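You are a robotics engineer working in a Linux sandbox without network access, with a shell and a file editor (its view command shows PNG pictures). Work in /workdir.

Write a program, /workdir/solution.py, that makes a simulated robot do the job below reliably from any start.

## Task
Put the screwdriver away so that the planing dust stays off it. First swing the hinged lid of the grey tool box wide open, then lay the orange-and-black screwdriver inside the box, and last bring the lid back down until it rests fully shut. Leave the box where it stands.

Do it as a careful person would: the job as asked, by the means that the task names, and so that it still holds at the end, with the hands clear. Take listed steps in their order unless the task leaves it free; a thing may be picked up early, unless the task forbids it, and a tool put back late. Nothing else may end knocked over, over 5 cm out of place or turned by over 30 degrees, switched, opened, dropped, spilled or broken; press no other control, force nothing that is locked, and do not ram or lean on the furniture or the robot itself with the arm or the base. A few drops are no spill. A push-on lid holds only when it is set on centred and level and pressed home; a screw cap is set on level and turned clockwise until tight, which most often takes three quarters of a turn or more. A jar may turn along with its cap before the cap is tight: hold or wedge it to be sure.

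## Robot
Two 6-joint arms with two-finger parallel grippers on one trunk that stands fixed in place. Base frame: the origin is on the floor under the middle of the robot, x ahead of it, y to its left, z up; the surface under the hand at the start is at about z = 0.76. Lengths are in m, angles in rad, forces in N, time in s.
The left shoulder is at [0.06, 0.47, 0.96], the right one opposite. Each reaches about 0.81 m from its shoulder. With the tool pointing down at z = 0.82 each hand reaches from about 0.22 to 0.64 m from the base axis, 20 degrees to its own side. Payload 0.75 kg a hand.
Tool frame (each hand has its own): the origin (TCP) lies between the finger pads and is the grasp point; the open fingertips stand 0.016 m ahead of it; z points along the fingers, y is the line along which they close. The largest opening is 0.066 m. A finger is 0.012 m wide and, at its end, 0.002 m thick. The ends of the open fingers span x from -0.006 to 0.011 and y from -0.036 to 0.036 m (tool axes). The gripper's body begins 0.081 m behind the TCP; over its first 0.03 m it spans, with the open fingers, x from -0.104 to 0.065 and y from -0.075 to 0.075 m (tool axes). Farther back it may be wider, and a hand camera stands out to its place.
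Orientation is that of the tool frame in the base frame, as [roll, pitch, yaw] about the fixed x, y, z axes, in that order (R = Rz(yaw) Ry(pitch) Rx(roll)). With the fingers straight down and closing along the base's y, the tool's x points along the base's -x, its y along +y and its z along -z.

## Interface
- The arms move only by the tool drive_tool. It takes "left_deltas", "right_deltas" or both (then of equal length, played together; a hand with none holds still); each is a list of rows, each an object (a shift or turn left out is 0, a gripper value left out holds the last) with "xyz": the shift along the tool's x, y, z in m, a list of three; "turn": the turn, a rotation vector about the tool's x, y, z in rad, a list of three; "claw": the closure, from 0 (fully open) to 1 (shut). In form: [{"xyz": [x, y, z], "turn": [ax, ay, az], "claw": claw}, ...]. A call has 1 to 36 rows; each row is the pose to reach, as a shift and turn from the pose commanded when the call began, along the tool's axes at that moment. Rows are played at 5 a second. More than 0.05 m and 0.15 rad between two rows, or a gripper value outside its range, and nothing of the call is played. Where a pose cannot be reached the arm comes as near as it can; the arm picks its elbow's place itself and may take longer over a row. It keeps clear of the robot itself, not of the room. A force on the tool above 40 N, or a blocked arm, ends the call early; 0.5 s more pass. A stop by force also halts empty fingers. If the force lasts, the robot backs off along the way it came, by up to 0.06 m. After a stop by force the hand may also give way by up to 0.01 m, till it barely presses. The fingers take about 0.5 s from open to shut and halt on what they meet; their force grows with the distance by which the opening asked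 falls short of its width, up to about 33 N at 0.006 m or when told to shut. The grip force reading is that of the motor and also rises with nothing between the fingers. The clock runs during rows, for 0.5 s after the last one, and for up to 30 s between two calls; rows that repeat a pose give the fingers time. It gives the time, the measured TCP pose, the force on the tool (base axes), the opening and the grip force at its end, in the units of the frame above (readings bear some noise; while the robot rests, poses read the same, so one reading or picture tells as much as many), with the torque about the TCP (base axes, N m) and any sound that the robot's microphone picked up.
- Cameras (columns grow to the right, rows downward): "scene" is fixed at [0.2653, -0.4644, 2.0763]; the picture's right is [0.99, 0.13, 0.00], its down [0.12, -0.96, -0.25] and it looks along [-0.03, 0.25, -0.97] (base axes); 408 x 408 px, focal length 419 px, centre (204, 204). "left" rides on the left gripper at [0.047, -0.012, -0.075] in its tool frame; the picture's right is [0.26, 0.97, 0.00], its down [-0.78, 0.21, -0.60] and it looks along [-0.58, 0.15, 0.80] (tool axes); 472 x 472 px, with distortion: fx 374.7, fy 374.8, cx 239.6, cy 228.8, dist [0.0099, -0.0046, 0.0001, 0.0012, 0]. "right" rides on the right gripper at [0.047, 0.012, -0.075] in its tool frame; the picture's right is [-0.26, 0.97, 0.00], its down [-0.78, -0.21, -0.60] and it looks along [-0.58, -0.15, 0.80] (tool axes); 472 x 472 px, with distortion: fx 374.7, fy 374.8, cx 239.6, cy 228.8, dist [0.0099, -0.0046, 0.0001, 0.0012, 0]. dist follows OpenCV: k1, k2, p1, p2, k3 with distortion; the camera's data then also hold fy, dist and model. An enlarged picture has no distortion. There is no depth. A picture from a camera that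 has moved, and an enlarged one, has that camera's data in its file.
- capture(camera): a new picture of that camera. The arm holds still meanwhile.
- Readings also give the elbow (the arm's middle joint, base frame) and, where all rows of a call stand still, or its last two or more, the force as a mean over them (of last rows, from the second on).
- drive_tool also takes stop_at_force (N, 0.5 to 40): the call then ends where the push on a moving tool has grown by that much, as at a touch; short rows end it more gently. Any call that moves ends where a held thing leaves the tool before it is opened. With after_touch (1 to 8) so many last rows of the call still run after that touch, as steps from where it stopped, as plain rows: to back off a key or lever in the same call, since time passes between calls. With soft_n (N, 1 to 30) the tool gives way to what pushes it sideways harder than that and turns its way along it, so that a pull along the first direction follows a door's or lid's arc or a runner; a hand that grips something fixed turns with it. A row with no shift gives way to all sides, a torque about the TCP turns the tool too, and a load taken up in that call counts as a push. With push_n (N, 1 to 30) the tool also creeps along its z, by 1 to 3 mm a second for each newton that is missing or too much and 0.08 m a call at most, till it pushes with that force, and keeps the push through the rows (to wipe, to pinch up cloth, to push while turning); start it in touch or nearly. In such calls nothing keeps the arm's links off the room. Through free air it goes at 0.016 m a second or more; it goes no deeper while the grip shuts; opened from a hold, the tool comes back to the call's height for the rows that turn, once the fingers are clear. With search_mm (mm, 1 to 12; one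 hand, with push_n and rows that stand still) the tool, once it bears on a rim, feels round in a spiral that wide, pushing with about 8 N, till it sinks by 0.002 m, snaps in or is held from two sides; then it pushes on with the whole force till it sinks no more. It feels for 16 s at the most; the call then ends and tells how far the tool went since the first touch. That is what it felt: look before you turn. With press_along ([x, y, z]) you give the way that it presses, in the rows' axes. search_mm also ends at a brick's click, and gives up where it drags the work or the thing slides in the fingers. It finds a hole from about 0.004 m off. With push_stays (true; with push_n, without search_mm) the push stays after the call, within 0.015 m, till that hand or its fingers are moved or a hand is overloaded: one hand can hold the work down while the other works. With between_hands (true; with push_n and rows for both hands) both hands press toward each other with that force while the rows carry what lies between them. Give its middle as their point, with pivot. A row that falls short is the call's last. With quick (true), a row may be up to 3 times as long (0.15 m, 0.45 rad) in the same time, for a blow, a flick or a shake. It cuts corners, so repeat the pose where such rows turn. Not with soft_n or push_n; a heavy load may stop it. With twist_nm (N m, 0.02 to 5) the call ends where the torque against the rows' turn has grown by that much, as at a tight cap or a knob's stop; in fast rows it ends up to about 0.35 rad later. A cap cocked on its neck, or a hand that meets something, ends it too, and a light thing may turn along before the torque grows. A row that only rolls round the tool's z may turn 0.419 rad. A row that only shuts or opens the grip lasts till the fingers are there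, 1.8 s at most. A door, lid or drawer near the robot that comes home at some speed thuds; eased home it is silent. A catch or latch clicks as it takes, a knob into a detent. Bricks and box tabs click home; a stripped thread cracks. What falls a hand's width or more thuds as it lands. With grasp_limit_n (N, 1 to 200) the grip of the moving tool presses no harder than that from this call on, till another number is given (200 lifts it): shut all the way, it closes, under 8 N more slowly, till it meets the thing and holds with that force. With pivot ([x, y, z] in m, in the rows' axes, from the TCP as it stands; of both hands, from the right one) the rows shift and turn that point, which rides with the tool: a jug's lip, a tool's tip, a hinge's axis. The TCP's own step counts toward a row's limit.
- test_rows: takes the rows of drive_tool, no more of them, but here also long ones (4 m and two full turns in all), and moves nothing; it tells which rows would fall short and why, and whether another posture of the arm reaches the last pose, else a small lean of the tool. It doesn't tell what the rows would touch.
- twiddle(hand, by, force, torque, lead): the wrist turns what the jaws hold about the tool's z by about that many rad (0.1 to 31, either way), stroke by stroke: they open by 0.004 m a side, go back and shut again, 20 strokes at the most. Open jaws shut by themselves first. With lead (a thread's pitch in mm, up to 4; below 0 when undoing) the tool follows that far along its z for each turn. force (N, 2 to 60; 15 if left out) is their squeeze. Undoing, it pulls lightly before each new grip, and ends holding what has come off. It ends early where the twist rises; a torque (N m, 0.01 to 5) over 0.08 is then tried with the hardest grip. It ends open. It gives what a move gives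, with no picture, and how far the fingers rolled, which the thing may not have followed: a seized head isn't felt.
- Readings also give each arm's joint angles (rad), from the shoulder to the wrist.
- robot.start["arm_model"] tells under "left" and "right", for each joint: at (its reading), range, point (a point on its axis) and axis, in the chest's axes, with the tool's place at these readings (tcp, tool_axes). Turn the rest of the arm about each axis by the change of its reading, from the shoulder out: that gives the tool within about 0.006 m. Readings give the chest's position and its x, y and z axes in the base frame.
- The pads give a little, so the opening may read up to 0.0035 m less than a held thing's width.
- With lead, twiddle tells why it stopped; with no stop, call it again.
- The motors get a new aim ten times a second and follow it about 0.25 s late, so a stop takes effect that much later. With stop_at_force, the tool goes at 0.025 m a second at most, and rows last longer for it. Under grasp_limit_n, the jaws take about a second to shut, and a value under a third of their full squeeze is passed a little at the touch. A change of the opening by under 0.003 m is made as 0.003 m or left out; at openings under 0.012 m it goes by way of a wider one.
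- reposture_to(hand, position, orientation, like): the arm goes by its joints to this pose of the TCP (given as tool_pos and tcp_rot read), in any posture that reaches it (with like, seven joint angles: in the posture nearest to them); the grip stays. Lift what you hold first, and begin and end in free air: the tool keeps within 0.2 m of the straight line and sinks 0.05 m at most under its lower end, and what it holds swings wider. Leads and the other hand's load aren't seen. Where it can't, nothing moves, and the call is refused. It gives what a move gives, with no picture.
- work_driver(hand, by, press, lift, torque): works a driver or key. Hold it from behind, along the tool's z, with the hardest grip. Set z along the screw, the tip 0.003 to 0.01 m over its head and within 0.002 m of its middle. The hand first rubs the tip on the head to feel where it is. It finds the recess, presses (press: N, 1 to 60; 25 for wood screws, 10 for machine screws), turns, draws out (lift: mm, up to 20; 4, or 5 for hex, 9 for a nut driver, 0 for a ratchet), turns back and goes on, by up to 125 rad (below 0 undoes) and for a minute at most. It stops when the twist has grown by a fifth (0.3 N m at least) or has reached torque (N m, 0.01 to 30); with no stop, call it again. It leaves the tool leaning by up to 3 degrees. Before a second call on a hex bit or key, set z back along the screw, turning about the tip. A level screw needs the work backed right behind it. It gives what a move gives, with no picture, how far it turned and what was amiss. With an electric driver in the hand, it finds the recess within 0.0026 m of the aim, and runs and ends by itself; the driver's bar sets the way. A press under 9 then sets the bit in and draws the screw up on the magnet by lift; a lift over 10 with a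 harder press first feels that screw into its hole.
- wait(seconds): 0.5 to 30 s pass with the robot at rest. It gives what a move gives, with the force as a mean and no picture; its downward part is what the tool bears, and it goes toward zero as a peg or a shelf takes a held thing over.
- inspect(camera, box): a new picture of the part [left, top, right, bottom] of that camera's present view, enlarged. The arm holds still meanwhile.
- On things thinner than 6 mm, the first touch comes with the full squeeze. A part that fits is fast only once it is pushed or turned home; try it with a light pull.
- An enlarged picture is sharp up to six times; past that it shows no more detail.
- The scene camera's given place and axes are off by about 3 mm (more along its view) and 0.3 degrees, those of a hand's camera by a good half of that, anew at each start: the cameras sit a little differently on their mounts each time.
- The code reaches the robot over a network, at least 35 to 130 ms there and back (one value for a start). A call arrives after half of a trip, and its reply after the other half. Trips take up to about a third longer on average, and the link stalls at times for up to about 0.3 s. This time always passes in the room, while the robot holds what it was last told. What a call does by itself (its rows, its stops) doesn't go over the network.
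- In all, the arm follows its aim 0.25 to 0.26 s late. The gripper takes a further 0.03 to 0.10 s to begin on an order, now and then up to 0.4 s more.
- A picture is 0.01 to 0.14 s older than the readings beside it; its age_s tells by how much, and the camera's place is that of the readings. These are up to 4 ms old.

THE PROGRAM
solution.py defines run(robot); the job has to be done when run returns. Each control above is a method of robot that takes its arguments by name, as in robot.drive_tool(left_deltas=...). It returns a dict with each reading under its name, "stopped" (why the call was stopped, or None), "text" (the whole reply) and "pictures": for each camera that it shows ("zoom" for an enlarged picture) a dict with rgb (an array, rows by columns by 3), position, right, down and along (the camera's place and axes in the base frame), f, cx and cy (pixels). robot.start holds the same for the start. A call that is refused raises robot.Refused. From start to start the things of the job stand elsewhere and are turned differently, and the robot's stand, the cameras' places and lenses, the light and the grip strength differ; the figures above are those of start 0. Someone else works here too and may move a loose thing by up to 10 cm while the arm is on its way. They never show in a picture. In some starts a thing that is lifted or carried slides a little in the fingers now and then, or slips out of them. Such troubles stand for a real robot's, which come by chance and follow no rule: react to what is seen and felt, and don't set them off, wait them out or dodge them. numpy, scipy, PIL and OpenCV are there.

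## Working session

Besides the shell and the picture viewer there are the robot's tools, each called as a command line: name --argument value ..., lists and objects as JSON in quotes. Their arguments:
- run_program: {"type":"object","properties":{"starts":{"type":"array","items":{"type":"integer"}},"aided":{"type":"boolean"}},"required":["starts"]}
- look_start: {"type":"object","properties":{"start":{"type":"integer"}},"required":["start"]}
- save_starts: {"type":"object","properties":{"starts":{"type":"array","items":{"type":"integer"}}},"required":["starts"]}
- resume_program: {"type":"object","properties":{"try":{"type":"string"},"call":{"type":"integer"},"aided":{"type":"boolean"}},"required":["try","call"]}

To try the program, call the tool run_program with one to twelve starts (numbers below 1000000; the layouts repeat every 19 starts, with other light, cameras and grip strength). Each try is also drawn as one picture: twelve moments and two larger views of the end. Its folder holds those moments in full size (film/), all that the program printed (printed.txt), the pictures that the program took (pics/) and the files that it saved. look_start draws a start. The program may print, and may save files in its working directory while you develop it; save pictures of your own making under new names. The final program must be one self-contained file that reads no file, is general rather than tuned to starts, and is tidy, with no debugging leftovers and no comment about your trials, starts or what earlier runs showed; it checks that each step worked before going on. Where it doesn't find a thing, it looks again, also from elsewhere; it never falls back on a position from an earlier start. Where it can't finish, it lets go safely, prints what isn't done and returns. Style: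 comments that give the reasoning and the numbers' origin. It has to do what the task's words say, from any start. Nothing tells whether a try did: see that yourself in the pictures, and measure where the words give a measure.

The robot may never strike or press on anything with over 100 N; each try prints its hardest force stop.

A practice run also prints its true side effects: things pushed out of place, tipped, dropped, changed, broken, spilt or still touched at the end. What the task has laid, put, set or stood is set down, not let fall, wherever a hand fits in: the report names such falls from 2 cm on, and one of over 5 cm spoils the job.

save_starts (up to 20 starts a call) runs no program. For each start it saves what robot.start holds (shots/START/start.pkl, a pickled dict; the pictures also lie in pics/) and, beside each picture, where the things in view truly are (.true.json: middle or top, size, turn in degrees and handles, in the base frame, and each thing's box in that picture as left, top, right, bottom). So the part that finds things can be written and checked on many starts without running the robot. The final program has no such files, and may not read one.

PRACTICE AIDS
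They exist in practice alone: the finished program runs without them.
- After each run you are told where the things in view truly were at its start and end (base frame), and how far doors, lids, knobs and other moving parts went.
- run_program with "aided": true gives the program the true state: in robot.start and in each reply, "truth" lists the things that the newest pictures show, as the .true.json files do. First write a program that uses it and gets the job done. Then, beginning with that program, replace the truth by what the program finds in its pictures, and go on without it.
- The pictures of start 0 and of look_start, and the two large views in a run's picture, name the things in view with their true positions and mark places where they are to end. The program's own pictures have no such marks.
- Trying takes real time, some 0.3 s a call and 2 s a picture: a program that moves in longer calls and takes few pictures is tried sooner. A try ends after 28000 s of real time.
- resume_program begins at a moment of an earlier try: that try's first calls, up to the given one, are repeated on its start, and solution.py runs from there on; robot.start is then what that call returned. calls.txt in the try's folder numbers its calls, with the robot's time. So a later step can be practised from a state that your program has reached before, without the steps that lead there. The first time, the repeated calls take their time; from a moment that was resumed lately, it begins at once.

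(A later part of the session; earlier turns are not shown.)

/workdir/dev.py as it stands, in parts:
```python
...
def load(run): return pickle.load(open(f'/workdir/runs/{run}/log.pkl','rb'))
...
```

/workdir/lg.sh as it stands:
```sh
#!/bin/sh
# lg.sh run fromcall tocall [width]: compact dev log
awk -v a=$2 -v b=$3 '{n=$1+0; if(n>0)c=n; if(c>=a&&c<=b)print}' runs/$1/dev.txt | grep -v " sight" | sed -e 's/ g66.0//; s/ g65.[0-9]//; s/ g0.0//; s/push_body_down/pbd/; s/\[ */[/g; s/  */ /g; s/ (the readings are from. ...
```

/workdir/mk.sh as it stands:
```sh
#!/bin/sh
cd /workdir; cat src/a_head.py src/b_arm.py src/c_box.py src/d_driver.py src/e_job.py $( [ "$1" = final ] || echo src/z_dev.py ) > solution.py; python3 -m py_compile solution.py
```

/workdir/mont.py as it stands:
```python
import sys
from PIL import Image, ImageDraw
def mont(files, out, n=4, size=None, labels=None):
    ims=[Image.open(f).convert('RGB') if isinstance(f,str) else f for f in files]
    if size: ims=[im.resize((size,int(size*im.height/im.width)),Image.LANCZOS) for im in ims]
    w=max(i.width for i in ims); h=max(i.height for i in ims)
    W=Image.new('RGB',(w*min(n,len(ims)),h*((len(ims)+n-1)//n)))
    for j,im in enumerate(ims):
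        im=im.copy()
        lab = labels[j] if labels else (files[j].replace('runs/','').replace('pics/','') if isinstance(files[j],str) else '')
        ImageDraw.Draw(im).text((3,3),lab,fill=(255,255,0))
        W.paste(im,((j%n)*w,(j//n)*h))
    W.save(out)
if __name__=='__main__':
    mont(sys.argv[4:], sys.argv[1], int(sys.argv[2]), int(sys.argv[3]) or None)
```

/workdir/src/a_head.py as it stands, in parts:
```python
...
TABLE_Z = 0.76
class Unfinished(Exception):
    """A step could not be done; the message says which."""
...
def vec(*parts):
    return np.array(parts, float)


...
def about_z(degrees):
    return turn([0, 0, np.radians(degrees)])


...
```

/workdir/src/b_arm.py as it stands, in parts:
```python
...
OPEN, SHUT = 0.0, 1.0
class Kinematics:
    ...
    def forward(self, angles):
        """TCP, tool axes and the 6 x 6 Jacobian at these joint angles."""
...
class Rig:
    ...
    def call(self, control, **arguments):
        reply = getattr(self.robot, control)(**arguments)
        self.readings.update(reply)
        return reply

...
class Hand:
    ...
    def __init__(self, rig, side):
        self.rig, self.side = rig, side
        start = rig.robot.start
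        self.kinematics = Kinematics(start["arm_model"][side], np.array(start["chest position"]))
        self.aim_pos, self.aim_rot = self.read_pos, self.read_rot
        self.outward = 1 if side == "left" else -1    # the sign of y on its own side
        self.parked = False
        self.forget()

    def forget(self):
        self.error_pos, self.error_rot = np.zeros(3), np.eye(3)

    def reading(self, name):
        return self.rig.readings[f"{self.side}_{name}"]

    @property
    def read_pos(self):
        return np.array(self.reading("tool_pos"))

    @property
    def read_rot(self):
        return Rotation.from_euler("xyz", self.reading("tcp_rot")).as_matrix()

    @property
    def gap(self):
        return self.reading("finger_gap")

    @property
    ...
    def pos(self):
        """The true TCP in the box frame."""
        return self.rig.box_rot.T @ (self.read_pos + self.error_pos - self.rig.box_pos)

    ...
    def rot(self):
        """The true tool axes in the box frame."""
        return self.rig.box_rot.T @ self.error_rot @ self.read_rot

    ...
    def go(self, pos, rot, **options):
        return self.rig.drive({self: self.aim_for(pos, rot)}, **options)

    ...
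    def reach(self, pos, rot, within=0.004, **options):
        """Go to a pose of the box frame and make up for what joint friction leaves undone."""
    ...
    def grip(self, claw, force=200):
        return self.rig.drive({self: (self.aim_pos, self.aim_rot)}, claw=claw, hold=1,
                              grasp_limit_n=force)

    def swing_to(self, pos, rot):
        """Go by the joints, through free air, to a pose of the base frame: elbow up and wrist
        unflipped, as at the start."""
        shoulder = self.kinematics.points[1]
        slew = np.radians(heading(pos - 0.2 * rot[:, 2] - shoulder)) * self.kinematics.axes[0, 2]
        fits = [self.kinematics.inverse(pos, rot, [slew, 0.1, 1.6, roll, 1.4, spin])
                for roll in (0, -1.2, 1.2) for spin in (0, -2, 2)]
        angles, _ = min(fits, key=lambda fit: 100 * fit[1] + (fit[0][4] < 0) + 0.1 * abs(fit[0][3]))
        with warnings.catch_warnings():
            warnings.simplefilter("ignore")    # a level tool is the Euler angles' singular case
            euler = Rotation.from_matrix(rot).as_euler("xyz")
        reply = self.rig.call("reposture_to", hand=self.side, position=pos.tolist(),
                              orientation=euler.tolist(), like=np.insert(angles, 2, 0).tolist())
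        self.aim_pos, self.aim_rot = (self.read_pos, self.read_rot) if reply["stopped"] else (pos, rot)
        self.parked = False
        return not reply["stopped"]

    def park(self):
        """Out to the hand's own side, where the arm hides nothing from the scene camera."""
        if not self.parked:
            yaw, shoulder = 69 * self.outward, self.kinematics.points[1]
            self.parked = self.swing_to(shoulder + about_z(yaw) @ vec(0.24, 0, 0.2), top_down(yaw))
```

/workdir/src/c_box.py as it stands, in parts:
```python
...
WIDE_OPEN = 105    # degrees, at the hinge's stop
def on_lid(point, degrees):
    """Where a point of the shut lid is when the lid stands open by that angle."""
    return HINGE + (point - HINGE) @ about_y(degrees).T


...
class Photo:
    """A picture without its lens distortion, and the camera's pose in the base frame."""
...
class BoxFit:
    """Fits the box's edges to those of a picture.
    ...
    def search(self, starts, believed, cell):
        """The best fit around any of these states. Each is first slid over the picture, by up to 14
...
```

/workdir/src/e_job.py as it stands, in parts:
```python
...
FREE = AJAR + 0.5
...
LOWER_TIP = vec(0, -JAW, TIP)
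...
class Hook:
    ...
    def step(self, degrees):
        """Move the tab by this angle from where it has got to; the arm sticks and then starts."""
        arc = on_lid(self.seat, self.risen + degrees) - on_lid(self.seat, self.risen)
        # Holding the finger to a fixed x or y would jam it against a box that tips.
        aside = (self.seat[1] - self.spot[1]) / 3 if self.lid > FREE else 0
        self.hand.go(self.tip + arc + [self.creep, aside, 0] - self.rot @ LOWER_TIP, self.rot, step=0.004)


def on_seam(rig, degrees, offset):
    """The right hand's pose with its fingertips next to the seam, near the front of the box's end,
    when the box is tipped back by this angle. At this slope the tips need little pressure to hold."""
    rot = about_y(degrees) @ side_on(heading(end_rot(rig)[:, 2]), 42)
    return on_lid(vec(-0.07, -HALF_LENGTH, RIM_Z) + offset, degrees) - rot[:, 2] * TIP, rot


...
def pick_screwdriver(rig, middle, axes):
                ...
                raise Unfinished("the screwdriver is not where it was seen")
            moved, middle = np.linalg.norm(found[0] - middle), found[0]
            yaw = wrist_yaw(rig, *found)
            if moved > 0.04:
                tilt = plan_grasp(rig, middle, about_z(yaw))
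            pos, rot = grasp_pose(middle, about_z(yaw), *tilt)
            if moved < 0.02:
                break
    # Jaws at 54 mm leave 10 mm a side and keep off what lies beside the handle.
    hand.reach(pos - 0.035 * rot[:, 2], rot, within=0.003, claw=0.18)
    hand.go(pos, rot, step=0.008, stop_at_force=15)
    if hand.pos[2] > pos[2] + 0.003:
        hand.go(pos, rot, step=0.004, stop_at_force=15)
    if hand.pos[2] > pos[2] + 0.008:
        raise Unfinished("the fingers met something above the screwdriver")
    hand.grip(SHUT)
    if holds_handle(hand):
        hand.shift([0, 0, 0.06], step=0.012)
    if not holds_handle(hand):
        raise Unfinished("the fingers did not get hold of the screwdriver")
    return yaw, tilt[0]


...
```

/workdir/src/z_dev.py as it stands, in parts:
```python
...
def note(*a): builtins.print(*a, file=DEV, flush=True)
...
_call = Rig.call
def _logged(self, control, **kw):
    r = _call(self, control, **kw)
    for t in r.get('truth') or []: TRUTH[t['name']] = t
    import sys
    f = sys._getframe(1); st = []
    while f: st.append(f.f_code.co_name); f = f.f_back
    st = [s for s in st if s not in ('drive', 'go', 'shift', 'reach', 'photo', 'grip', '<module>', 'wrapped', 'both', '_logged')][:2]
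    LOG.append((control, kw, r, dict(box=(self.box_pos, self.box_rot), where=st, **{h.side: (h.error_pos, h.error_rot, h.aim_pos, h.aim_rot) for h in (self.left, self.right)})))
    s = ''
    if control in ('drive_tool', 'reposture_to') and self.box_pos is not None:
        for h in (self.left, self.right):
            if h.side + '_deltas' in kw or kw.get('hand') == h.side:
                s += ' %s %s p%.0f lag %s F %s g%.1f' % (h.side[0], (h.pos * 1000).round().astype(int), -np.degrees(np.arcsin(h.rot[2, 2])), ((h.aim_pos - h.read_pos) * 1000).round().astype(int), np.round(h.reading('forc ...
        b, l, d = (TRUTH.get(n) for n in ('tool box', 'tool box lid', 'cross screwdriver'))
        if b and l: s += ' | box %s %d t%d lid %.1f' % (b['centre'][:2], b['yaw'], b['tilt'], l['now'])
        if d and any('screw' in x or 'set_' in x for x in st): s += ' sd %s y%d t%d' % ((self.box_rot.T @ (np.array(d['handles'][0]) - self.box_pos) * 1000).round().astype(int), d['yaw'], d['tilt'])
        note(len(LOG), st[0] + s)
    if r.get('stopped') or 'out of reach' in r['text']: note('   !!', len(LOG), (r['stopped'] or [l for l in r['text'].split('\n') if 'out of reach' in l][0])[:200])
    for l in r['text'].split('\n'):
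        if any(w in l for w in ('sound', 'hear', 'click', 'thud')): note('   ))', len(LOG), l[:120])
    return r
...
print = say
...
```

```bash
cd /workdir; python3 - <<'EOF'
s=open('src/e_job.py').read()
a=s.index('        arc = on_lid(self.seat, self.risen + degrees)'); b=s.index('def on_seam(')
s=s[:a]+'''        hand = self.hand
        arc = on_lid(self.seat, self.risen + degrees) - on_lid(self.seat, self.risen)
        if self.lid > FREE:
            aside = (self.seat[1] - self.spot[1]) / 3
        else:
            # The arm reaches across from the left. By its joints' stiffness it pulls straight up
            # when the command leads by 0.14 mm to the right for each millimetre upward.
            lead = hand.aim_pos - hand.read_pos + arc
            aside = -0.14 * lead[2] - lead[1]
        hand.go(self.tip + arc + [self.creep, aside, 0] - self.rot @ LOWER_TIP, self.rot, step=0.004)


'''+s[b:]
a=s.index('    # Jaws at 54 mm leave'); b=s.index('    hand.grip(SHUT)')
s=s[:a]+'''    # Jaws at 54 mm leave 10 mm a side and keep off what lies beside the handle.
    hand.reach(pos - 0.055 * rot[:, 2], rot, within=0.004, claw=0.18)
    for height in (0.03, 0.015, 0, 0, 0):
        hand.go(pos - height * rot[:, 2], rot, step=0.006)
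        if hand.pos[2] < pos[2] + 0.003 or hand.aim_pos[2] < hand.read_pos[2] - 0.012:
            break
    if hand.pos[2] > pos[2] + 0.008:
        raise Unfinished("the fingers met something above the screwdriver")
'''+s[b:]
open('src/e_job.py','w').write(s)

s=open('src/b_arm.py').read()
a=s.index('        with warnings.catch_warnings():'); b=s.index('    def park(self):')
s=s[:a]+'''        self.parked = False
        return self.swing(angles, pos, rot)

    def swing(self, angles, pos, rot, halvings=2):
        """The robot refuses a swing that bulges by over 0.2 m; that one is made in halves."""
        with warnings.catch_warnings():
            warnings.simplefilter("ignore")    # a level tool is the Euler angles' singular case
            euler = Rotation.from_matrix(rot).as_euler("xyz")
        try:
            reply = self.rig.call("reposture_to", hand=self.side, position=pos.tolist(),
                                  orientation=euler.tolist(), like=np.insert(angles, 2, 0).tolist())
        except self.rig.robot.Refused:
            if not halvings:
                raise
            middle = (self.angles + angles) / 2
            return (self.swing(middle, *self.kinematics.forward(middle)[:2], halvings - 1)
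                    and self.swing(angles, pos, rot, halvings - 1))
        self.aim_pos, self.aim_rot = (self.read_pos, self.read_rot) if reply["stopped"] else (pos, rot)
        return not reply["stopped"]

'''+s[b:]
open('src/b_arm.py','w').write(s)
s=open('src/z_dev.py').read()
s=s.replace("    r = _call(self, control, **kw)\n","    try: r = _call(self, control, **kw)\n    except Exception as e: note('   !! refused', control, str(e)[:150]); raise\n")
open('src/z_dev.py','w').write(s)
EOF
./mk.sh; cat > st.sh <<'EOF'
#!/bin/sh
# st.sh run : one-line summary per start
for d in $(ls -d runs/$1_* | sort -t t -k3 -n); do echo "$d: $(grep -c 'at 40 N' $d/dev.txt) stops, $(grep -c refused $d/dev.txt) refused, pushes $(grep -c 'push_body_down r.*g6[56]' $d/dev.txt) | $(grep '^== \|^Trying\|^Not' $d/dev.txt | sed -e 's/== //; s/ call [0-9]* t [0-9]* box//; s/ lid [-0-9.]*$//; s/_screwdriver//; s/_lid//; s/Trying to [^:]*://' | tr '\n' ' ')"; done
EOF
chmod +x st.sh
```

```text
(no output)
```

run_program --starts '[6,8,12,13,14,16,17,18,26,21]' --aided true

```text
start 6: the program ran to its end; ended at 273 s after 191 calls; force stops 0; side effects: none; picture: runs/047_start6/film.png
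truly, at the start (base frame, m): tool box lid middle [0.402, -0.038, 0.927], turned to -0.0 degrees (shut 0.0, open 105.0); cross screwdriver middle [0.331, -0.413, 0.775], turned -62.0 degrees; tool box middle [0.403, -0.038, 0.821], turned -91.0 degrees
truly, at the end (base frame, m): tool box lid middle [0.413, -0.045, 0.927], turned to -0.0 degrees (shut 0.0, open 105.0); cross screwdriver middle [0.426, -0.103, 0.779], turned 97.0 degrees; tool box middle [0.414, -0.045, 0.822], turned -82.0 degrees
truly, parts that move: tool box lid turns from 0 (shut) to 105 (open) degrees: -0 at the start, -0 to 105 on the way, -0 at the end
== open_lid 0 call 0 t 0 box [0.403, -0.038] -91.0 lid -0.0
== stow_screwdriver 0 call 97 t 121 box [0.412, -0.047] -83.0 lid 105.0
== shut_lid 0 call 138 t 182 box [0.412, -0.047] -83.0 lid 105.0
The screwdriver lies in the tool box and the lid is shut.

start 8: the program ran to its end; ended at 264 s after 191 calls; force stops 0; side effects: none; picture: runs/047_start8/film.png
truly, at the start (base frame, m): tool box lid middle [0.364, -0.022, 0.927], turned to -0.0 degrees (shut 0.0, open 105.0); cross screwdriver middle [0.313, -0.323, 0.775], turned -18.0 degrees; tool box middle [0.365, -0.022, 0.821], turned -87.0 degrees
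truly, at the end (base frame, m): tool box lid middle [0.375, -0.008, 0.927], turned to -0.0 degrees (shut 0.0, open 105.0); cross screwdriver middle [0.375, -0.042, 0.779], turned 95.0 degrees; tool box middle [0.376, -0.007, 0.822], turned -85.0 degrees
truly, parts that move: tool box lid turns from 0 (shut) to 105 (open) degrees: -0 at the start, -0 to 105 on the way, -0 at the end
== open_lid 0 call 0 t 0 box [0.365, -0.022] -87.0 lid -0.0
== stow_screwdriver 0 call 94 t 115 box [0.374, -0.009] -85.0 lid 105.0
== shut_lid 0 call 137 t 175 box [0.374, -0.009] -85.0 lid 105.0
The screwdriver lies in the tool box and the lid is shut.

start 12: the program ran to its end; ended at 245 s after 184 calls; force stops 0; side effects: none; picture: runs/047_start12/film.png
truly, at the start (base frame, m): tool box lid middle [0.304, 0.051, 0.927], turned to -0.0 degrees (shut 0.0, open 105.0); cross screwdriver middle [0.287, -0.301, 0.775], turned -33.0 degrees; tool box middle [0.305, 0.051, 0.821], turned -91.0 degrees
truly, at the end (base frame, m): tool box lid middle [0.315, 0.061, 0.927], turned to -0.0 degrees (shut 0.0, open 105.0); cross screwdriver middle [0.317, 0.026, 0.779], turned 90.0 degrees; tool box middle [0.316, 0.061, 0.821], turned -91.0 degrees
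truly, parts that move: tool box lid turns from 0 (shut) to 105 (open) degrees: -0 at the start, -0 to 105 on the way, -0 at the end
== open_lid 0 call 0 t 0 box [0.305, 0.051] -91.0 lid -0.0
== stow_screwdriver 0 call 91 t 104 box [0.314, 0.06] -91.0 lid 105.0
== shut_lid 0 call 133 t 162 box [0.314, 0.06] -91.0 lid 105.0
The screwdriver lies in the tool box and the lid is shut.

start 13: the program ran to its end; ended at 261 s after 197 calls; force stops 0; side effects: none; picture: runs/047_start13/film.png
truly, at the start (base frame, m): tool box lid middle [0.372, 0.025, 0.927], turned to -0.0 degrees (shut 0.0, open 105.0); cross screwdriver middle [0.307, -0.29, 0.775], turned 64.0 degrees; tool box middle [0.373, 0.025, 0.821], turned -90.0 degrees
truly, at the end (base frame, m): tool box lid middle [0.384, 0.041, 0.927], turned to -0.0 degrees (shut 0.0, open 105.0); cross screwdriver middle [0.385, 0.001, 0.779], turned 91.0 degrees; tool box middle [0.385, 0.041, 0.821], turned -89.0 degrees
truly, parts that move: tool box lid turns from 0 (shut) to 105 (open) degrees: -0 at the start, -0 to 105 on the way, -0 at the end
== open_lid 0 call 0 t 0 box [0.373, 0.025] -90.0 lid -0.0
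== stow_screwdriver 0 call 100 t 114 box [0.383, 0.039] -89.0 lid 105.0
== shut_lid 0 call 143 t 172 box [0.383, 0.039] -89.0 lid 105.0
The screwdriver lies in the tool box and the lid is shut.

start 14: the program ran to its end; ended at 256 s after 200 calls; force stops 0; side effects: none; picture: runs/047_start14/film.png
truly, at the start (base frame, m): tool box lid middle [0.365, 0.0, 0.927], turned to -0.0 degrees (shut 0.0, open 105.0); cross screwdriver middle [0.409, -0.368, 0.775], turned 81.0 degrees; tool box middle [0.366, 0.0, 0.821], turned -81.0 degrees
truly, at the end (base frame, m): tool box lid middle [0.384, 0.029, 0.927], turned to -0.0 degrees (shut 0.0, open 105.0); cross screwdriver middle [0.391, -0.005, 0.779], turned 100.0 degrees; tool box middle [0.385, 0.029, 0.822], turned -78.0 degrees
truly, parts that move: tool box lid turns from 0 (shut) to 105 (open) degrees: -0 at the start, -0 to 105 on the way, -0 at the end
== open_lid 0 call 0 t 0 box [0.366, 0.0] -81.0 lid -0.0
== stow_screwdriver 0 call 105 t 114 box [0.382, 0.025] -79.0 lid 105.0
== shut_lid 0 call 147 t 170 box [0.382, 0.025] -79.0 lid 105.0
The screwdriver lies in the tool box and the lid is shut.

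start 16: the program ran to its end; ended at 249 s after 181 calls; force stops 0; side effects: none; picture: runs/047_start16/film.png
truly, at the start (base frame, m): tool box lid middle [0.372, 0.025, 0.927], turned to -0.0 degrees (shut 0.0, open 105.0); cross screwdriver middle [0.326, -0.273, 0.775], turned 152.0 degrees; tool box middle [0.373, 0.025, 0.821], turned -90.0 degrees
truly, at the end (base frame, m): tool box lid middle [0.384, 0.035, 0.927], turned to -0.0 degrees (shut 0.0, open 105.0); cross screwdriver middle [0.385, -0.003, 0.779], turned 90.0 degrees; tool box middle [0.385, 0.035, 0.822], turned -88.0 degrees
truly, parts that move: tool box lid turns from 0 (shut) to 105 (open) degrees: -0 at the start, -0 to 105 on the way, -0 at the end
== open_lid 0 call 0 t 0 box [0.373, 0.025] -90.0 lid -0.0
== stow_screwdriver 0 call 88 t 106 box [0.383, 0.033] -89.0 lid 105.0
== shut_lid 0 call 128 t 163 box [0.383, 0.033] -89.0 lid 105.0
The screwdriver lies in the tool box and the lid is shut.

start 17: the program ran to its end; ended at 271 s after 197 calls; force stops 0; side effects: none; picture: runs/047_start17/film.png
truly, at the start (base frame, m): tool box lid middle [0.424, -0.012, 0.927], turned to -0.0 degrees (shut 0.0, open 105.0); cross screwdriver middle [0.477, -0.363, 0.768], turned -157.0 degrees; tool box middle [0.425, -0.012, 0.821], turned -92.0 degrees
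truly, at the end (base frame, m): tool box lid middle [0.441, -0.002, 0.927], turned to -0.0 degrees (shut 0.0, open 105.0); cross screwdriver middle [0.441, -0.036, 0.772], turned 86.0 degrees; tool box middle [0.442, -0.002, 0.822], turned -89.0 degrees
truly, parts that move: tool box lid turns from 0 (shut) to 105 (open) degrees: -0 at the start, -0 to 105 on the way, -0 at the end; planer depth knob turns from 0 (shut) to 300 (open) degrees: 75 at the start, 75 to 75 on the way, 75 at the end; planer front shoe slides from 0 (shut) to 2 (open) mm: 0.5 at the start, 0.5 to 0.5 on the way, 0.5 at the end
== open_lid 0 call 0 t 0 box [0.425, -0.012] -92.0 lid -0.0
== stow_screwdriver 0 call 93 t 113 box [0.44, -0.004] -90.0 lid 105.0
== shut_lid 0 call 139 t 179 box [0.44, -0.004] -90.0 lid 105.0
The screwdriver lies in the tool box and the lid is shut.

start 18: the program ran to its end; ended at 262 s after 188 calls; force stops 0; side effects: none; picture: runs/047_start18/film.png
truly, at the start (base frame, m): tool box lid middle [0.372, 0.025, 0.927], turned to -0.0 degrees (shut 0.0, open 105.0); cross screwdriver middle [0.339, -0.34, 0.775], turned -119.0 degrees; tool box middle [0.373, 0.025, 0.821], turned -90.0 degrees
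truly, at the end (base frame, m): tool box lid middle [0.384, 0.035, 0.927], turned to -0.0 degrees (shut 0.0, open 105.0); cross screwdriver middle [0.38, -0.002, 0.779], turned 94.0 degrees; tool box middle [0.385, 0.035, 0.822], turned -88.0 degrees
truly, parts that move: tool box lid turns from 0 (shut) to 105 (open) degrees: -0 at the start, -0 to 105 on the way, -0 at the end
== open_lid 0 call 0 t 0 box [0.373, 0.025] -90.0 lid -0.0
== stow_screwdriver 0 call 92 t 110 box [0.383, 0.034] -89.0 lid 105.0
== shut_lid 0 call 134 t 173 box [0.383, 0.034] -89.0 lid 105.0
The screwdriver lies in the tool box and the lid is shut.

start 26: the program ran to its end; ended at 286 s after 209 calls; force stops 0; side effects: none; picture: runs/047_start26/film.png
truly, at the start (base frame, m): tool box lid middle [0.364, -0.048, 0.927], turned to -0.0 degrees (shut 0.0, open 105.0); cross screwdriver middle [0.369, -0.394, 0.775], turned -123.0 degrees; tool box middle [0.365, -0.048, 0.821], turned -79.0 degrees
truly, at the end (base frame, m): tool box lid middle [0.385, -0.029, 0.927], turned to -0.0 degrees (shut 0.0, open 105.0); cross screwdriver middle [0.397, -0.087, 0.779], turned 105.0 degrees; tool box middle [0.386, -0.029, 0.822], turned -76.0 degrees
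truly, parts that move: tool box lid turns from 0 (shut) to 105 (open) degrees: -0 at the start, -0 to 105 on the way, -0 at the end
== open_lid 0 call 0 t 0 box [0.365, -0.048] -79.0 lid -0.0
== stow_screwdriver 0 call 99 t 117 box [0.385, -0.031] -78.0 lid 105.0
Trying to lay the screwdriver in the box: the screwdriver was not found.
== stow_screwdriver 1 call 115 t 132 box [0.385, -0.031] -78.0 lid 105.0
== shut_lid 0 call 156 t 195 box [0.385, -0.031] -78.0 lid 105.0
The screwdriver lies in the tool box and the lid is shut.

start 21: the program ran to its end; ended at 19 s after 11 calls; force stops 0; side effects: none; picture: runs/047_start21/film.png
truly, at the start (base frame, m): tool box lid middle [0.363, 0.057, 0.927], turned to -0.0 degrees (shut 0.0, open 105.0); cross screwdriver middle [0.422, -0.384, 0.775], turned -98.0 degrees; tool box middle [0.364, 0.057, 0.821], turned -86.0 degrees
truly, at the end (base frame, m): tool box lid middle [0.363, 0.057, 0.927], turned to -0.0 degrees (shut 0.0, open 105.0); cross screwdriver middle [0.422, -0.384, 0.775], turned -98.0 degrees; tool box middle [0.364, 0.057, 0.821], turned -86.0 degrees
truly, parts that move: tool box lid turns from 0 (shut) to 105 (open) degrees: -0 at the start, -0 to -0 on the way, -0 at the end
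== open_lid 0 call 0 t 0 box [0.364, 0.057] -86.0 lid -0.0
== stow_screwdriver 0 call 7 t 12 box [0.364, 0.057] -86.0 lid -0.0
Trying to lay the screwdriver in the box: the lid did not stay open.
== stow_screwdriver 1 call 8 t 12 box [0.364, 0.057] -86.0 lid -0.0
Trying to lay the screwdriver in the box: the lid did not stay open.
== stow_screwdriver 2 call 9 t 12 box [0.364, 0.057] -86.0 lid -0.0
Trying to lay the screwdriver in the box: the lid did not stay open.
== stow_screwdriver 3 call 10 t 12 box [0.364, 0.057] -86.0 lid -0.0
Trying to lay the screwdriver in the box: the lid did not stay open.
Not done: lay the screwdriver in the box; shut the lid.
```

```bash
cd /workdir; cp solution.py sol_047.py; cat runs/047_start21/dev.txt | cut -c1-170 | head -16; ./lg.sh 047_start26 108 116; cat > t2.py <<'EOF'
from dev import *
ims=[];labs=[]
L=load('047_start21')
for i in (1,4,7):
    if 'scene' in L[i][2].get('pictures',{}): ims.append(Image.fromarray(L[i][2]['pictures']['scene']['rgb'])); labs.append(f'21 {i}')
L=load('047_start26')
for i in range(108,116):
    for k,p in L[i][2].get('pictures',{}).items():
        if len(ims)<6: ims.append(Image.fromarray(p['rgb']).resize((408,408))); labs.append(f'26 {i} {k}')
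mont(ims,'view/a.png',3,None,labs)
EOF
python3 t2.py
```

```text
== open_lid 0 call 0 t 0 box [0.364, 0.057] -86.0 lid -0.0
   .. 1 locate_box [35/37] score 37 share 0.46 [ 89.2 -10.2  -0.3] [ 0.   0.  -0.6] lid 101.5 (-0.0)
2 withdraw r [  15 -530  398] p90 lag [0 0 0] F [ 0 -1 -1] g65.9 | box [0.364, 0.057] -86 t0 lid -0.0
3 withdraw r [  15 -530  398] p90 lag [0 0 0] F [ 0 -1 -1] g65.9 | box [0.364, 0.057] -86 t0 lid -0.0
4 swing r [-140 -754  396] p89 lag [153 226   3] F [ 4 -5  3] g65.9 | box [0.364, 0.057] -86 t0 lid -0.0
5 withdraw l [-18  67 436] p90 lag [0 0 0] F [ 1 -3  4] g65.9 | box [0.364, 0.057] -86 t0 lid -0.0
6 withdraw l [-15 330 433] p89 lag [-3  0  3] F [ 9 -4  8] g65.9 | box [0.364, 0.057] -86 t0 lid -0.0
7 swing l [-128  634  401] p90 lag [ 113 -303   36] F [ 1 -1  5] g65.9 | box [0.364, 0.057] -86 t0 lid -0.0
== stow_screwdriver 0 call 7 t 12 box [0.364, 0.057] -86.0 lid -0.0
   .. 8 locate_box [46/38] score 46 share 0.73 [ 7.8 -8.5  0.7] [-0. -0. -4.] lid 0.0 (-0.0)
Trying to lay the screwdriver in the box: the lid did not stay open.
== stow_screwdriver 1 call 8 t 12 box [0.364, 0.057] -86.0 lid -0.0
   .. 9 locate_box [45/37] score 45 share 0.73 [ 7.8 -8.5  0.7] [-0.  -0.  -4.1] lid 0.0 (-0.0)
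Trying to lay the screwdriver in the box: the lid did not stay open.
== stow_screwdriver 2 call 9 t 12 box [0.364, 0.057] -86.0 lid -0.0
   .. 10 locate_box [45/37] score 45 share 0.73 [ 7.7 -8.5  0.7] [-0.  -0.  -4.1] lid 0.0 (-0.0)

108 swing r [-372 -605 402] p90 lag [311 349 -118] F [6 -10 9] |[0.385, -0.031] -78 t0
 .. 115 sd_from_above None
Trying to lay the sd in the box: the sd was not found.
== stow_sd 1 call 115 t 132 box [0.385, -0.031] -78.0
 .. 116 locate_box [32/74] score 74 share 0.76 [-5.8 81.6 0.4] [0. 0. -12.1] lid 103.7 (105.0)
```

View /workdir/view/a.png

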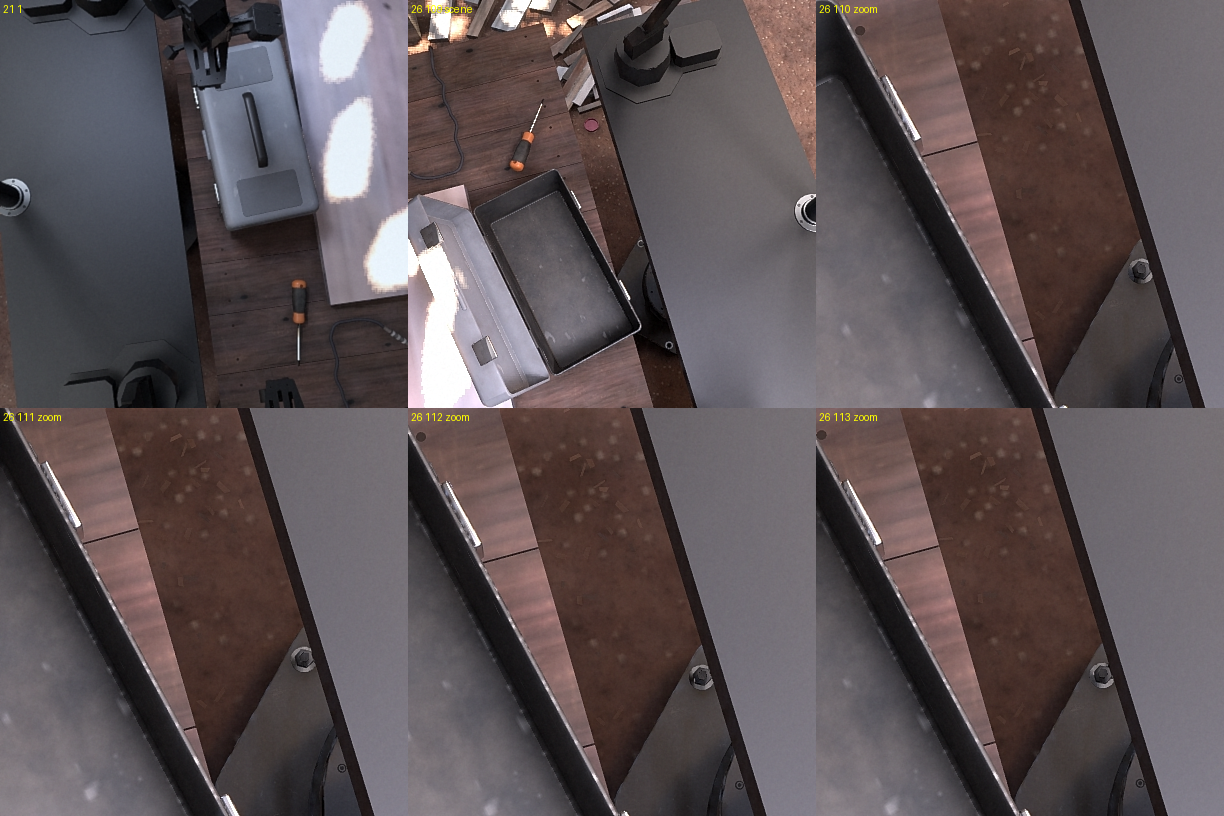

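save_starts --starts '[100,101,102,103,104,105,106,107,108,109,110,111,112,113,114,115,116,117,118,119]'

```text
shots/100: start.pkl, pics/000_scene.true.json, pics/000_right.true.json, pics/000_left.true.json
shots/101: start.pkl, pics/000_scene.true.json, pics/000_right.true.json, pics/000_left.true.json
shots/102: start.pkl, pics/000_scene.true.json, pics/000_right.true.json, pics/000_left.true.json
shots/103: start.pkl, pics/000_scene.true.json, pics/000_right.true.json, pics/000_left.true.json
shots/104: start.pkl, pics/000_scene.true.json, pics/000_right.true.json, pics/000_left.true.json
shots/105: start.pkl, pics/000_scene.true.json, pics/000_right.true.json, pics/000_left.true.json
shots/106: start.pkl, pics/000_scene.true.json, pics/000_right.true.json, pics/000_left.true.json
shots/107: start.pkl, pics/000_scene.true.json, pics/000_right.true.json, pics/000_left.true.json
shots/108: start.pkl, pics/000_scene.true.json, pics/000_right.true.json, pics/000_left.true.json
shots/109: start.pkl, pics/000_scene.true.json, pics/000_right.true.json, pics/000_left.true.json
shots/110: start.pkl, pics/000_scene.true.json, pics/000_right.true.json, pics/000_left.true.json
shots/111: start.pkl, pics/000_scene.true.json, pics/000_right.true.json, pics/000_left.true.json
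shots/112: start.pkl, pics/000_scene.true.json, pics/000_right.true.json, pics/000_left.true.json
shots/113: start.pkl, pics/000_scene.true.json, pics/000_right.true.json, pics/000_left.true.json
shots/114: start.pkl, pics/000_scene.true.json, pics/000_right.true.json, pics/000_left.true.json
shots/115: start.pkl, pics/000_scene.true.json, pics/000_right.true.json, pics/000_left.true.json
shots/116: start.pkl, pics/000_scene.true.json, pics/000_right.true.json, pics/000_left.true.json
shots/117: start.pkl, pics/000_scene.true.json, pics/000_right.true.json, pics/000_left.true.json
shots/118: start.pkl, pics/000_scene.true.json, pics/000_right.true.json, pics/000_left.true.json
shots/119: start.pkl, pics/000_scene.true.json, pics/000_right.true.json, pics/000_left.true.json
```

save_starts --starts '[120,121,122,123,124,125,126,127,128,129,130,131,132,133,134,135,136,137,138,139]'

```text
shots/120: start.pkl, pics/000_scene.true.json, pics/000_right.true.json, pics/000_left.true.json
shots/121: start.pkl, pics/000_scene.true.json, pics/000_right.true.json, pics/000_left.true.json
shots/122: start.pkl, pics/000_scene.true.json, pics/000_right.true.json, pics/000_left.true.json
shots/123: start.pkl, pics/000_scene.true.json, pics/000_right.true.json, pics/000_left.true.json
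shots/124: start.pkl, pics/000_scene.true.json, pics/000_right.true.json, pics/000_left.true.json
shots/125: start.pkl, pics/000_scene.true.json, pics/000_right.true.json, pics/000_left.true.json
shots/126: start.pkl, pics/000_scene.true.json, pics/000_right.true.json, pics/000_left.true.json
shots/127: start.pkl, pics/000_scene.true.json, pics/000_right.true.json, pics/000_left.true.json
shots/128: start.pkl, pics/000_scene.true.json, pics/000_right.true.json, pics/000_left.true.json
shots/129: start.pkl, pics/000_scene.true.json, pics/000_right.true.json, pics/000_left.true.json
shots/130: start.pkl, pics/000_scene.true.json, pics/000_right.true.json, pics/000_left.true.json
shots/131: start.pkl, pics/000_scene.true.json, pics/000_right.true.json, pics/000_left.true.json
shots/132: start.pkl, pics/000_scene.true.json, pics/000_right.true.json, pics/000_left.true.json
shots/133: start.pkl, pics/000_scene.true.json, pics/000_right.true.json, pics/000_left.true.json
shots/134: start.pkl, pics/000_scene.true.json, pics/000_right.true.json, pics/000_left.true.json
shots/135: start.pkl, pics/000_scene.true.json, pics/000_right.true.json, pics/000_left.true.json
shots/136: start.pkl, pics/000_scene.true.json, pics/000_right.true.json, pics/000_left.true.json
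shots/137: start.pkl, pics/000_scene.true.json, pics/000_right.true.json, pics/000_left.true.json
shots/138: start.pkl, pics/000_scene.true.json, pics/000_right.true.json, pics/000_left.true.json
shots/139: start.pkl, pics/000_scene.true.json, pics/000_right.true.json, pics/000_left.true.json
```

save_starts --starts '[140,141,142,143,144,145,146,147,148,149,150,151,152,153,154,155,156,157,158,159]'

```text
shots/140: start.pkl, pics/000_scene.true.json, pics/000_right.true.json, pics/000_left.true.json
shots/141: start.pkl, pics/000_scene.true.json, pics/000_right.true.json, pics/000_left.true.json
shots/142: start.pkl, pics/000_scene.true.json, pics/000_right.true.json, pics/000_left.true.json
shots/143: start.pkl, pics/000_scene.true.json, pics/000_right.true.json, pics/000_left.true.json
shots/144: start.pkl, pics/000_scene.true.json, pics/000_right.true.json, pics/000_left.true.json
shots/145: start.pkl, pics/000_scene.true.json, pics/000_right.true.json, pics/000_left.true.json
shots/146: start.pkl, pics/000_scene.true.json, pics/000_right.true.json, pics/000_left.true.json
shots/147: start.pkl, pics/000_scene.true.json, pics/000_right.true.json, pics/000_left.true.json
shots/148: start.pkl, pics/000_scene.true.json, pics/000_right.true.json, pics/000_left.true.json
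shots/149: start.pkl, pics/000_scene.true.json, pics/000_right.true.json, pics/000_left.true.json
shots/150: start.pkl, pics/000_scene.true.json, pics/000_right.true.json, pics/000_left.true.json
shots/151: start.pkl, pics/000_scene.true.json, pics/000_right.true.json, pics/000_left.true.json
shots/152: start.pkl, pics/000_scene.true.json, pics/000_right.true.json, pics/000_left.true.json
shots/153: start.pkl, pics/000_scene.true.json, pics/000_right.true.json, pics/000_left.true.json
shots/154: start.pkl, pics/000_scene.true.json, pics/000_right.true.json, pics/000_left.true.json
shots/155: start.pkl, pics/000_scene.true.json, pics/000_right.true.json, pics/000_left.true.json
shots/156: start.pkl, pics/000_scene.true.json, pics/000_right.true.json, pics/000_left.true.json
shots/157: start.pkl, pics/000_scene.true.json, pics/000_right.true.json, pics/000_left.true.json
shots/158: start.pkl, pics/000_scene.true.json, pics/000_right.true.json, pics/000_left.true.json
shots/159: start.pkl, pics/000_scene.true.json, pics/000_right.true.json, pics/000_left.true.json
```

save_starts --starts '[160,161,162,163,164,165,166,167,168,169,170,171,172,173,174,175,176,177,178,179]'

```text
shots/160: start.pkl, pics/000_scene.true.json, pics/000_right.true.json, pics/000_left.true.json
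shots/161: start.pkl, pics/000_scene.true.json, pics/000_right.true.json, pics/000_left.true.json
shots/162: start.pkl, pics/000_scene.true.json, pics/000_right.true.json, pics/000_left.true.json
shots/163: start.pkl, pics/000_scene.true.json, pics/000_right.true.json, pics/000_left.true.json
shots/164: start.pkl, pics/000_scene.true.json, pics/000_right.true.json, pics/000_left.true.json
shots/165: start.pkl, pics/000_scene.true.json, pics/000_right.true.json, pics/000_left.true.json
shots/166: start.pkl, pics/000_scene.true.json, pics/000_right.true.json, pics/000_left.true.json
shots/167: start.pkl, pics/000_scene.true.json, pics/000_right.true.json, pics/000_left.true.json
shots/168: start.pkl, pics/000_scene.true.json, pics/000_right.true.json, pics/000_left.true.json
shots/169: start.pkl, pics/000_scene.true.json, pics/000_right.true.json, pics/000_left.true.json
shots/170: start.pkl, pics/000_scene.true.json, pics/000_right.true.json, pics/000_left.true.json
shots/171: start.pkl, pics/000_scene.true.json, pics/000_right.true.json, pics/000_left.true.json
shots/172: start.pkl, pics/000_scene.true.json, pics/000_right.true.json, pics/000_left.true.json
shots/173: start.pkl, pics/000_scene.true.json, pics/000_right.true.json, pics/000_left.true.json
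shots/174: start.pkl, pics/000_scene.true.json, pics/000_right.true.json, pics/000_left.true.json
shots/175: start.pkl, pics/000_scene.true.json, pics/000_right.true.json, pics/000_left.true.json
shots/176: start.pkl, pics/000_scene.true.json, pics/000_right.true.json, pics/000_left.true.json
shots/177: start.pkl, pics/000_scene.true.json, pics/000_right.true.json, pics/000_left.true.json
shots/178: start.pkl, pics/000_scene.true.json, pics/000_right.true.json, pics/000_left.true.json
shots/179: start.pkl, pics/000_scene.true.json, pics/000_right.true.json, pics/000_left.true.json
```

```bash
cd /workdir
cat > t9.py <<'EOF'
from dev import *
import json
def shot(n):
    s=pickle.load(open(f'shots/{n}/start.pkl','rb')); t=json.load(open(f'shots/{n}/pics/000_scene.true.json'))
    return s,t
if __name__=='__main__':
    ims=[];labs=[];rows=[]
    for n in range(100,180):
        s,t=shot(n); p=s['pictures']['scene']; l=s['pictures']['left']
        rr=Rotation.from_euler('xyz',s['left_tcp_rot']).as_matrix()
        rows.append(np.r_[p['position'],p['along'],p['f'],p['rgb'].shape[:2],l['f'],l['cx'],l['cy'],l['rgb'].shape[:2],rr.T@(np.array(l['position'])-s['left_tool_pos']),rr.T@l['along'],s['chest position']])
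        if n<140: ims.append(Image.fromarray(p['rgb']).resize((200,200))); labs.append(str(n))
    rows=np.array(rows); print(rows.min(0)); print(rows.max(0)); print(t if isinstance(t,list) else t)
    mont(ims,'view/a.png',8,None,labs)
EOF
python3 t9.py | cut -c1-1500
```

```text
[ -0.248  -0.417   1.898  -0.253  -0.383  -1.    270.1   408.    408.    374.7   239.6   228.8   472.    472.      0.046  -0.014  -0.076  -0.58    0.15    0.801  -0.     -0.      0.96 ]
[  0.563   0.37    2.342   0.445   0.321  -0.886 560.5   408.    408.    374.7   239.6   228.8   472.    472.      0.048  -0.011  -0.075  -0.575   0.155   0.804   0.      0.      0.96 ]
{'time_s': 0.0, 'things': [{'name': 'tool box lid', 'centre': [0.364, -0.022, 0.927], 'handles': [[0.258, -0.028, 0.89]], 'moves': 'turns', 'axis': [-0.05, 1.0, 0.0], 'pivot': [0.471, -0.016, 0.884], 'now': -0.0, 'shut_open': [0.0, 105.0], 'box': [174, 148, 313, 231]}, {'name': 'cross screwdriver', 'centre': [0.313, -0.323, 0.775], 'size': [0.204, 0.034, 0.031], 'yaw': -18.0, 'tilt': 0, 'foot_top_z': [0.76, 0.791], 'handles': [[0.259, -0.306, 0.775]], 'box': [319, 181, 333, 238]}, {'name': 'tool box', 'centre': [0.365, -0.022, 0.821], 'size': [0.4, 0.208, 0.123], 'yaw': -87.0, 'tilt': 0, 'foot_top_z': [0.76, 0.883], 'box': [182, 215, 307, 237]}]}
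```

View /workdir/view/a.png

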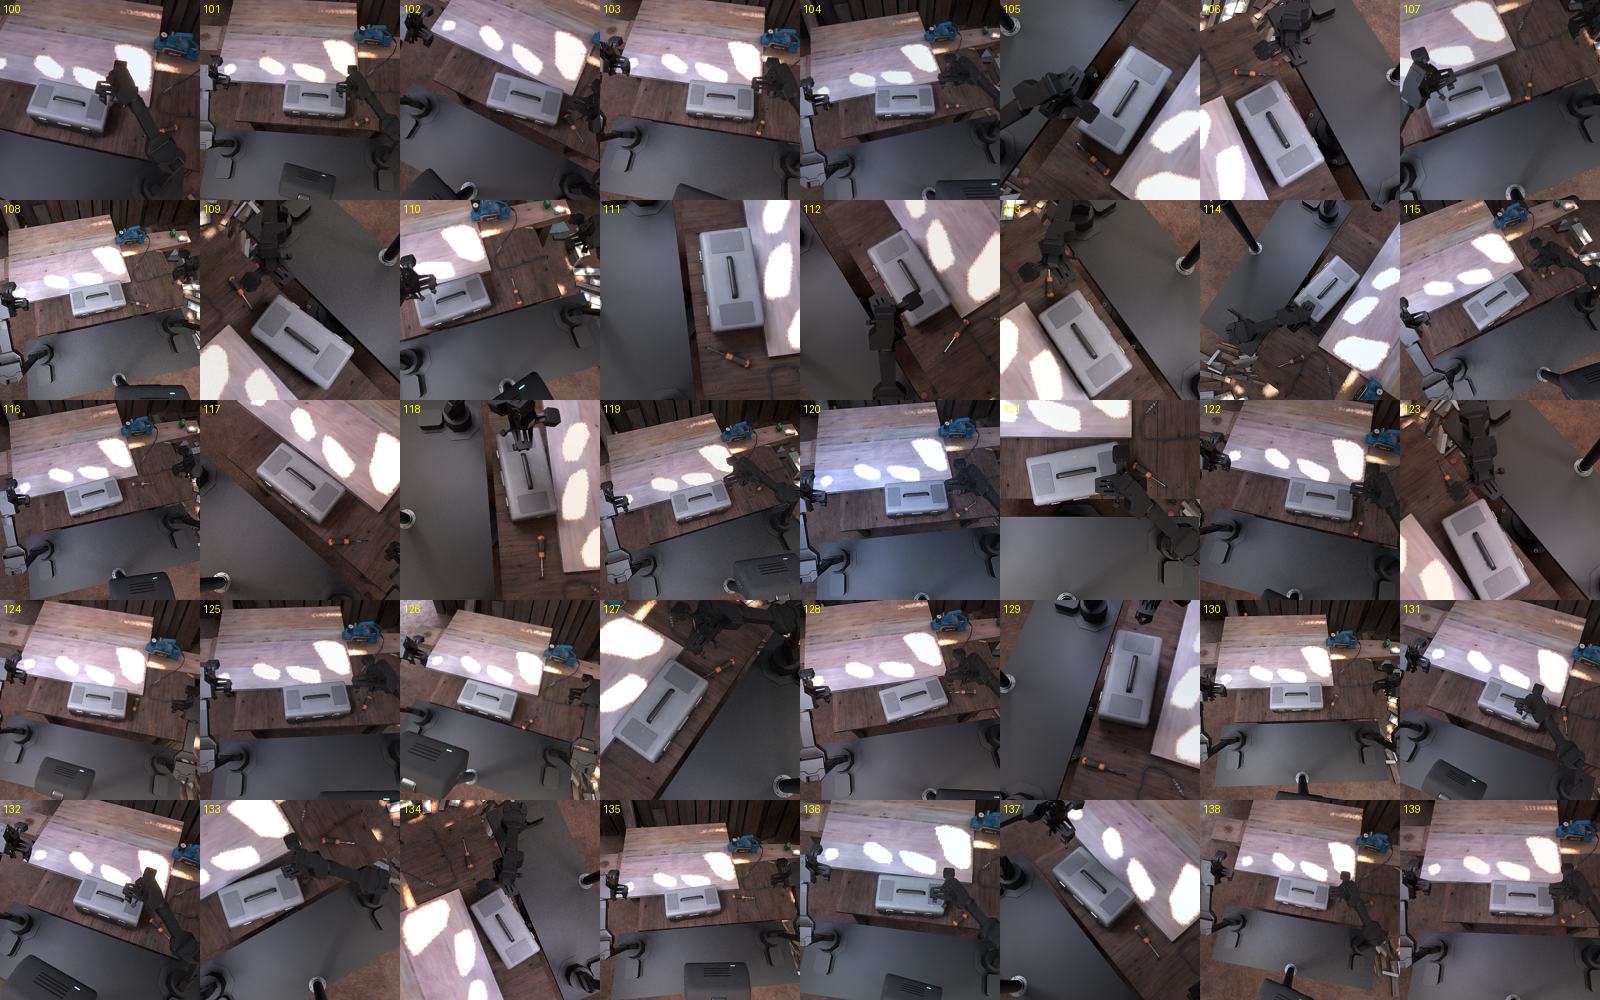

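```bash
cd /workdir; cat > t10.py <<'EOF'
from t9 import *
from multiprocessing import Pool
def loc(pic):
    middle = vec(0.37, 0.05, TABLE_Z)
    fit = BoxFit(Photo(pic), middle, np.eye(3), np.zeros(3), vec(0.3, 0.3, 0.003, 0.002, 0.002, 1))
    places = [np.r_[-about_z(yaw) @ vec(x, y, 0), 0, 0, np.radians(yaw)]
              for x in (-0.1, 0, 0.1) for y in np.linspace(-0.3, 0.3, 7) for yaw in range(-32, 33, 4)]
    out=[]
    for lid in (0,WIDE_OPEN):
        sc,sh,state=fit.search([np.r_[place, lid] for place in places], np.r_[np.zeros(6), lid], 2)
        rot=about_z(-np.degrees(state[5])); out.append((sc,sh,middle-rot@vec(*state[:2],0),-np.degrees(state[5])))
    return out
def job(n):
    s,t=shot(n); b=[x for x in t['things'] if x['name']=='tool box'][0]; t0=time.time()
    o=loc(s['pictures']['scene']); e=(o[0][2][:2]-b['centre'][:2])*1000
    return n,o[0][0],o[0][1],o[1][0],o[1][1],*e,o[0][3]-b['yaw']-90,time.time()-t0
if __name__=='__main__':
    with Pool(2) as p: R=np.array(p.map(job,range(100,180)))
    np.set_printoptions(precision=2)
    print(np.percentile(R[:,1:],[0,5,25,50,75,95,100],axis=0))
    print(R[(R[:,2]<.55)|(R[:,3]>R[:,1]-5)|(np.abs(R[:,5:7]).max(1)>12)|(np.abs(R[:,7])>2)])
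    L=load('047_start26'); print({k:(v.shape if k=='rgb' else v) for k,v in L[110][2]['pictures']['zoom'].items()}, L[110][1])
EOF
python3 t10.py
```

```text
[[31.49  0.53 18.98  0.34 -9.65 -8.45 -0.88  1.88]
 [35.15  0.55 21.66  0.37 -7.91 -6.48 -0.43  2.08]
 [44.19  0.59 25.    0.39 -4.46 -2.95 -0.22  2.25]
 [50.12  0.63 29.45  0.42 -0.86 -0.56 -0.01  2.5 ]
 [59.95  0.72 36.33  0.45  1.9   2.73  0.25  2.73]
 [68.    0.81 42.44  0.5   7.83  6.02  0.68  3.14]
 [81.25  0.83 46.27  0.54 12.68 10.88  1.01  3.25]]
[[117.    59.95   0.65  39.6    0.46  12.68  -3.62   0.01   2.81]
 [118.    39.2    0.64  36.3    0.45  -8.24  -1.1    0.49   2.66]
 [126.    37.93   0.54  21.53   0.37   0.05   2.03   0.03   2.24]
 [142.    33.86   0.53  32.65   0.42  -7.2   -1.47  -0.15   2.9 ]
 [150.    31.49   0.71  33.26   0.48  -0.29  -6.32   0.39   1.88]
 [152.    32.19   0.53  22.66   0.36  -1.21   0.7    0.05   2.9 ]
 [156.    35.18   0.66  36.86   0.47  -4.98   6.41   0.72   2.77]]
{'position': array([0.33, 0.2 , 2.06]), 'right': array([-0.96,  0.28,  0.  ]), 'down': array([ 0.27,  0.92, -0.27]), 'along': array([-0.08, -0.26, -0.96]), 'f': 2060.2, 'cx': 218.7, 'cy': 125.0, 'age_s': 0.071, 'rgb': (408, 408, 3)} {'camera': 'scene', 'box': [145, 170, 255, 281]}
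```

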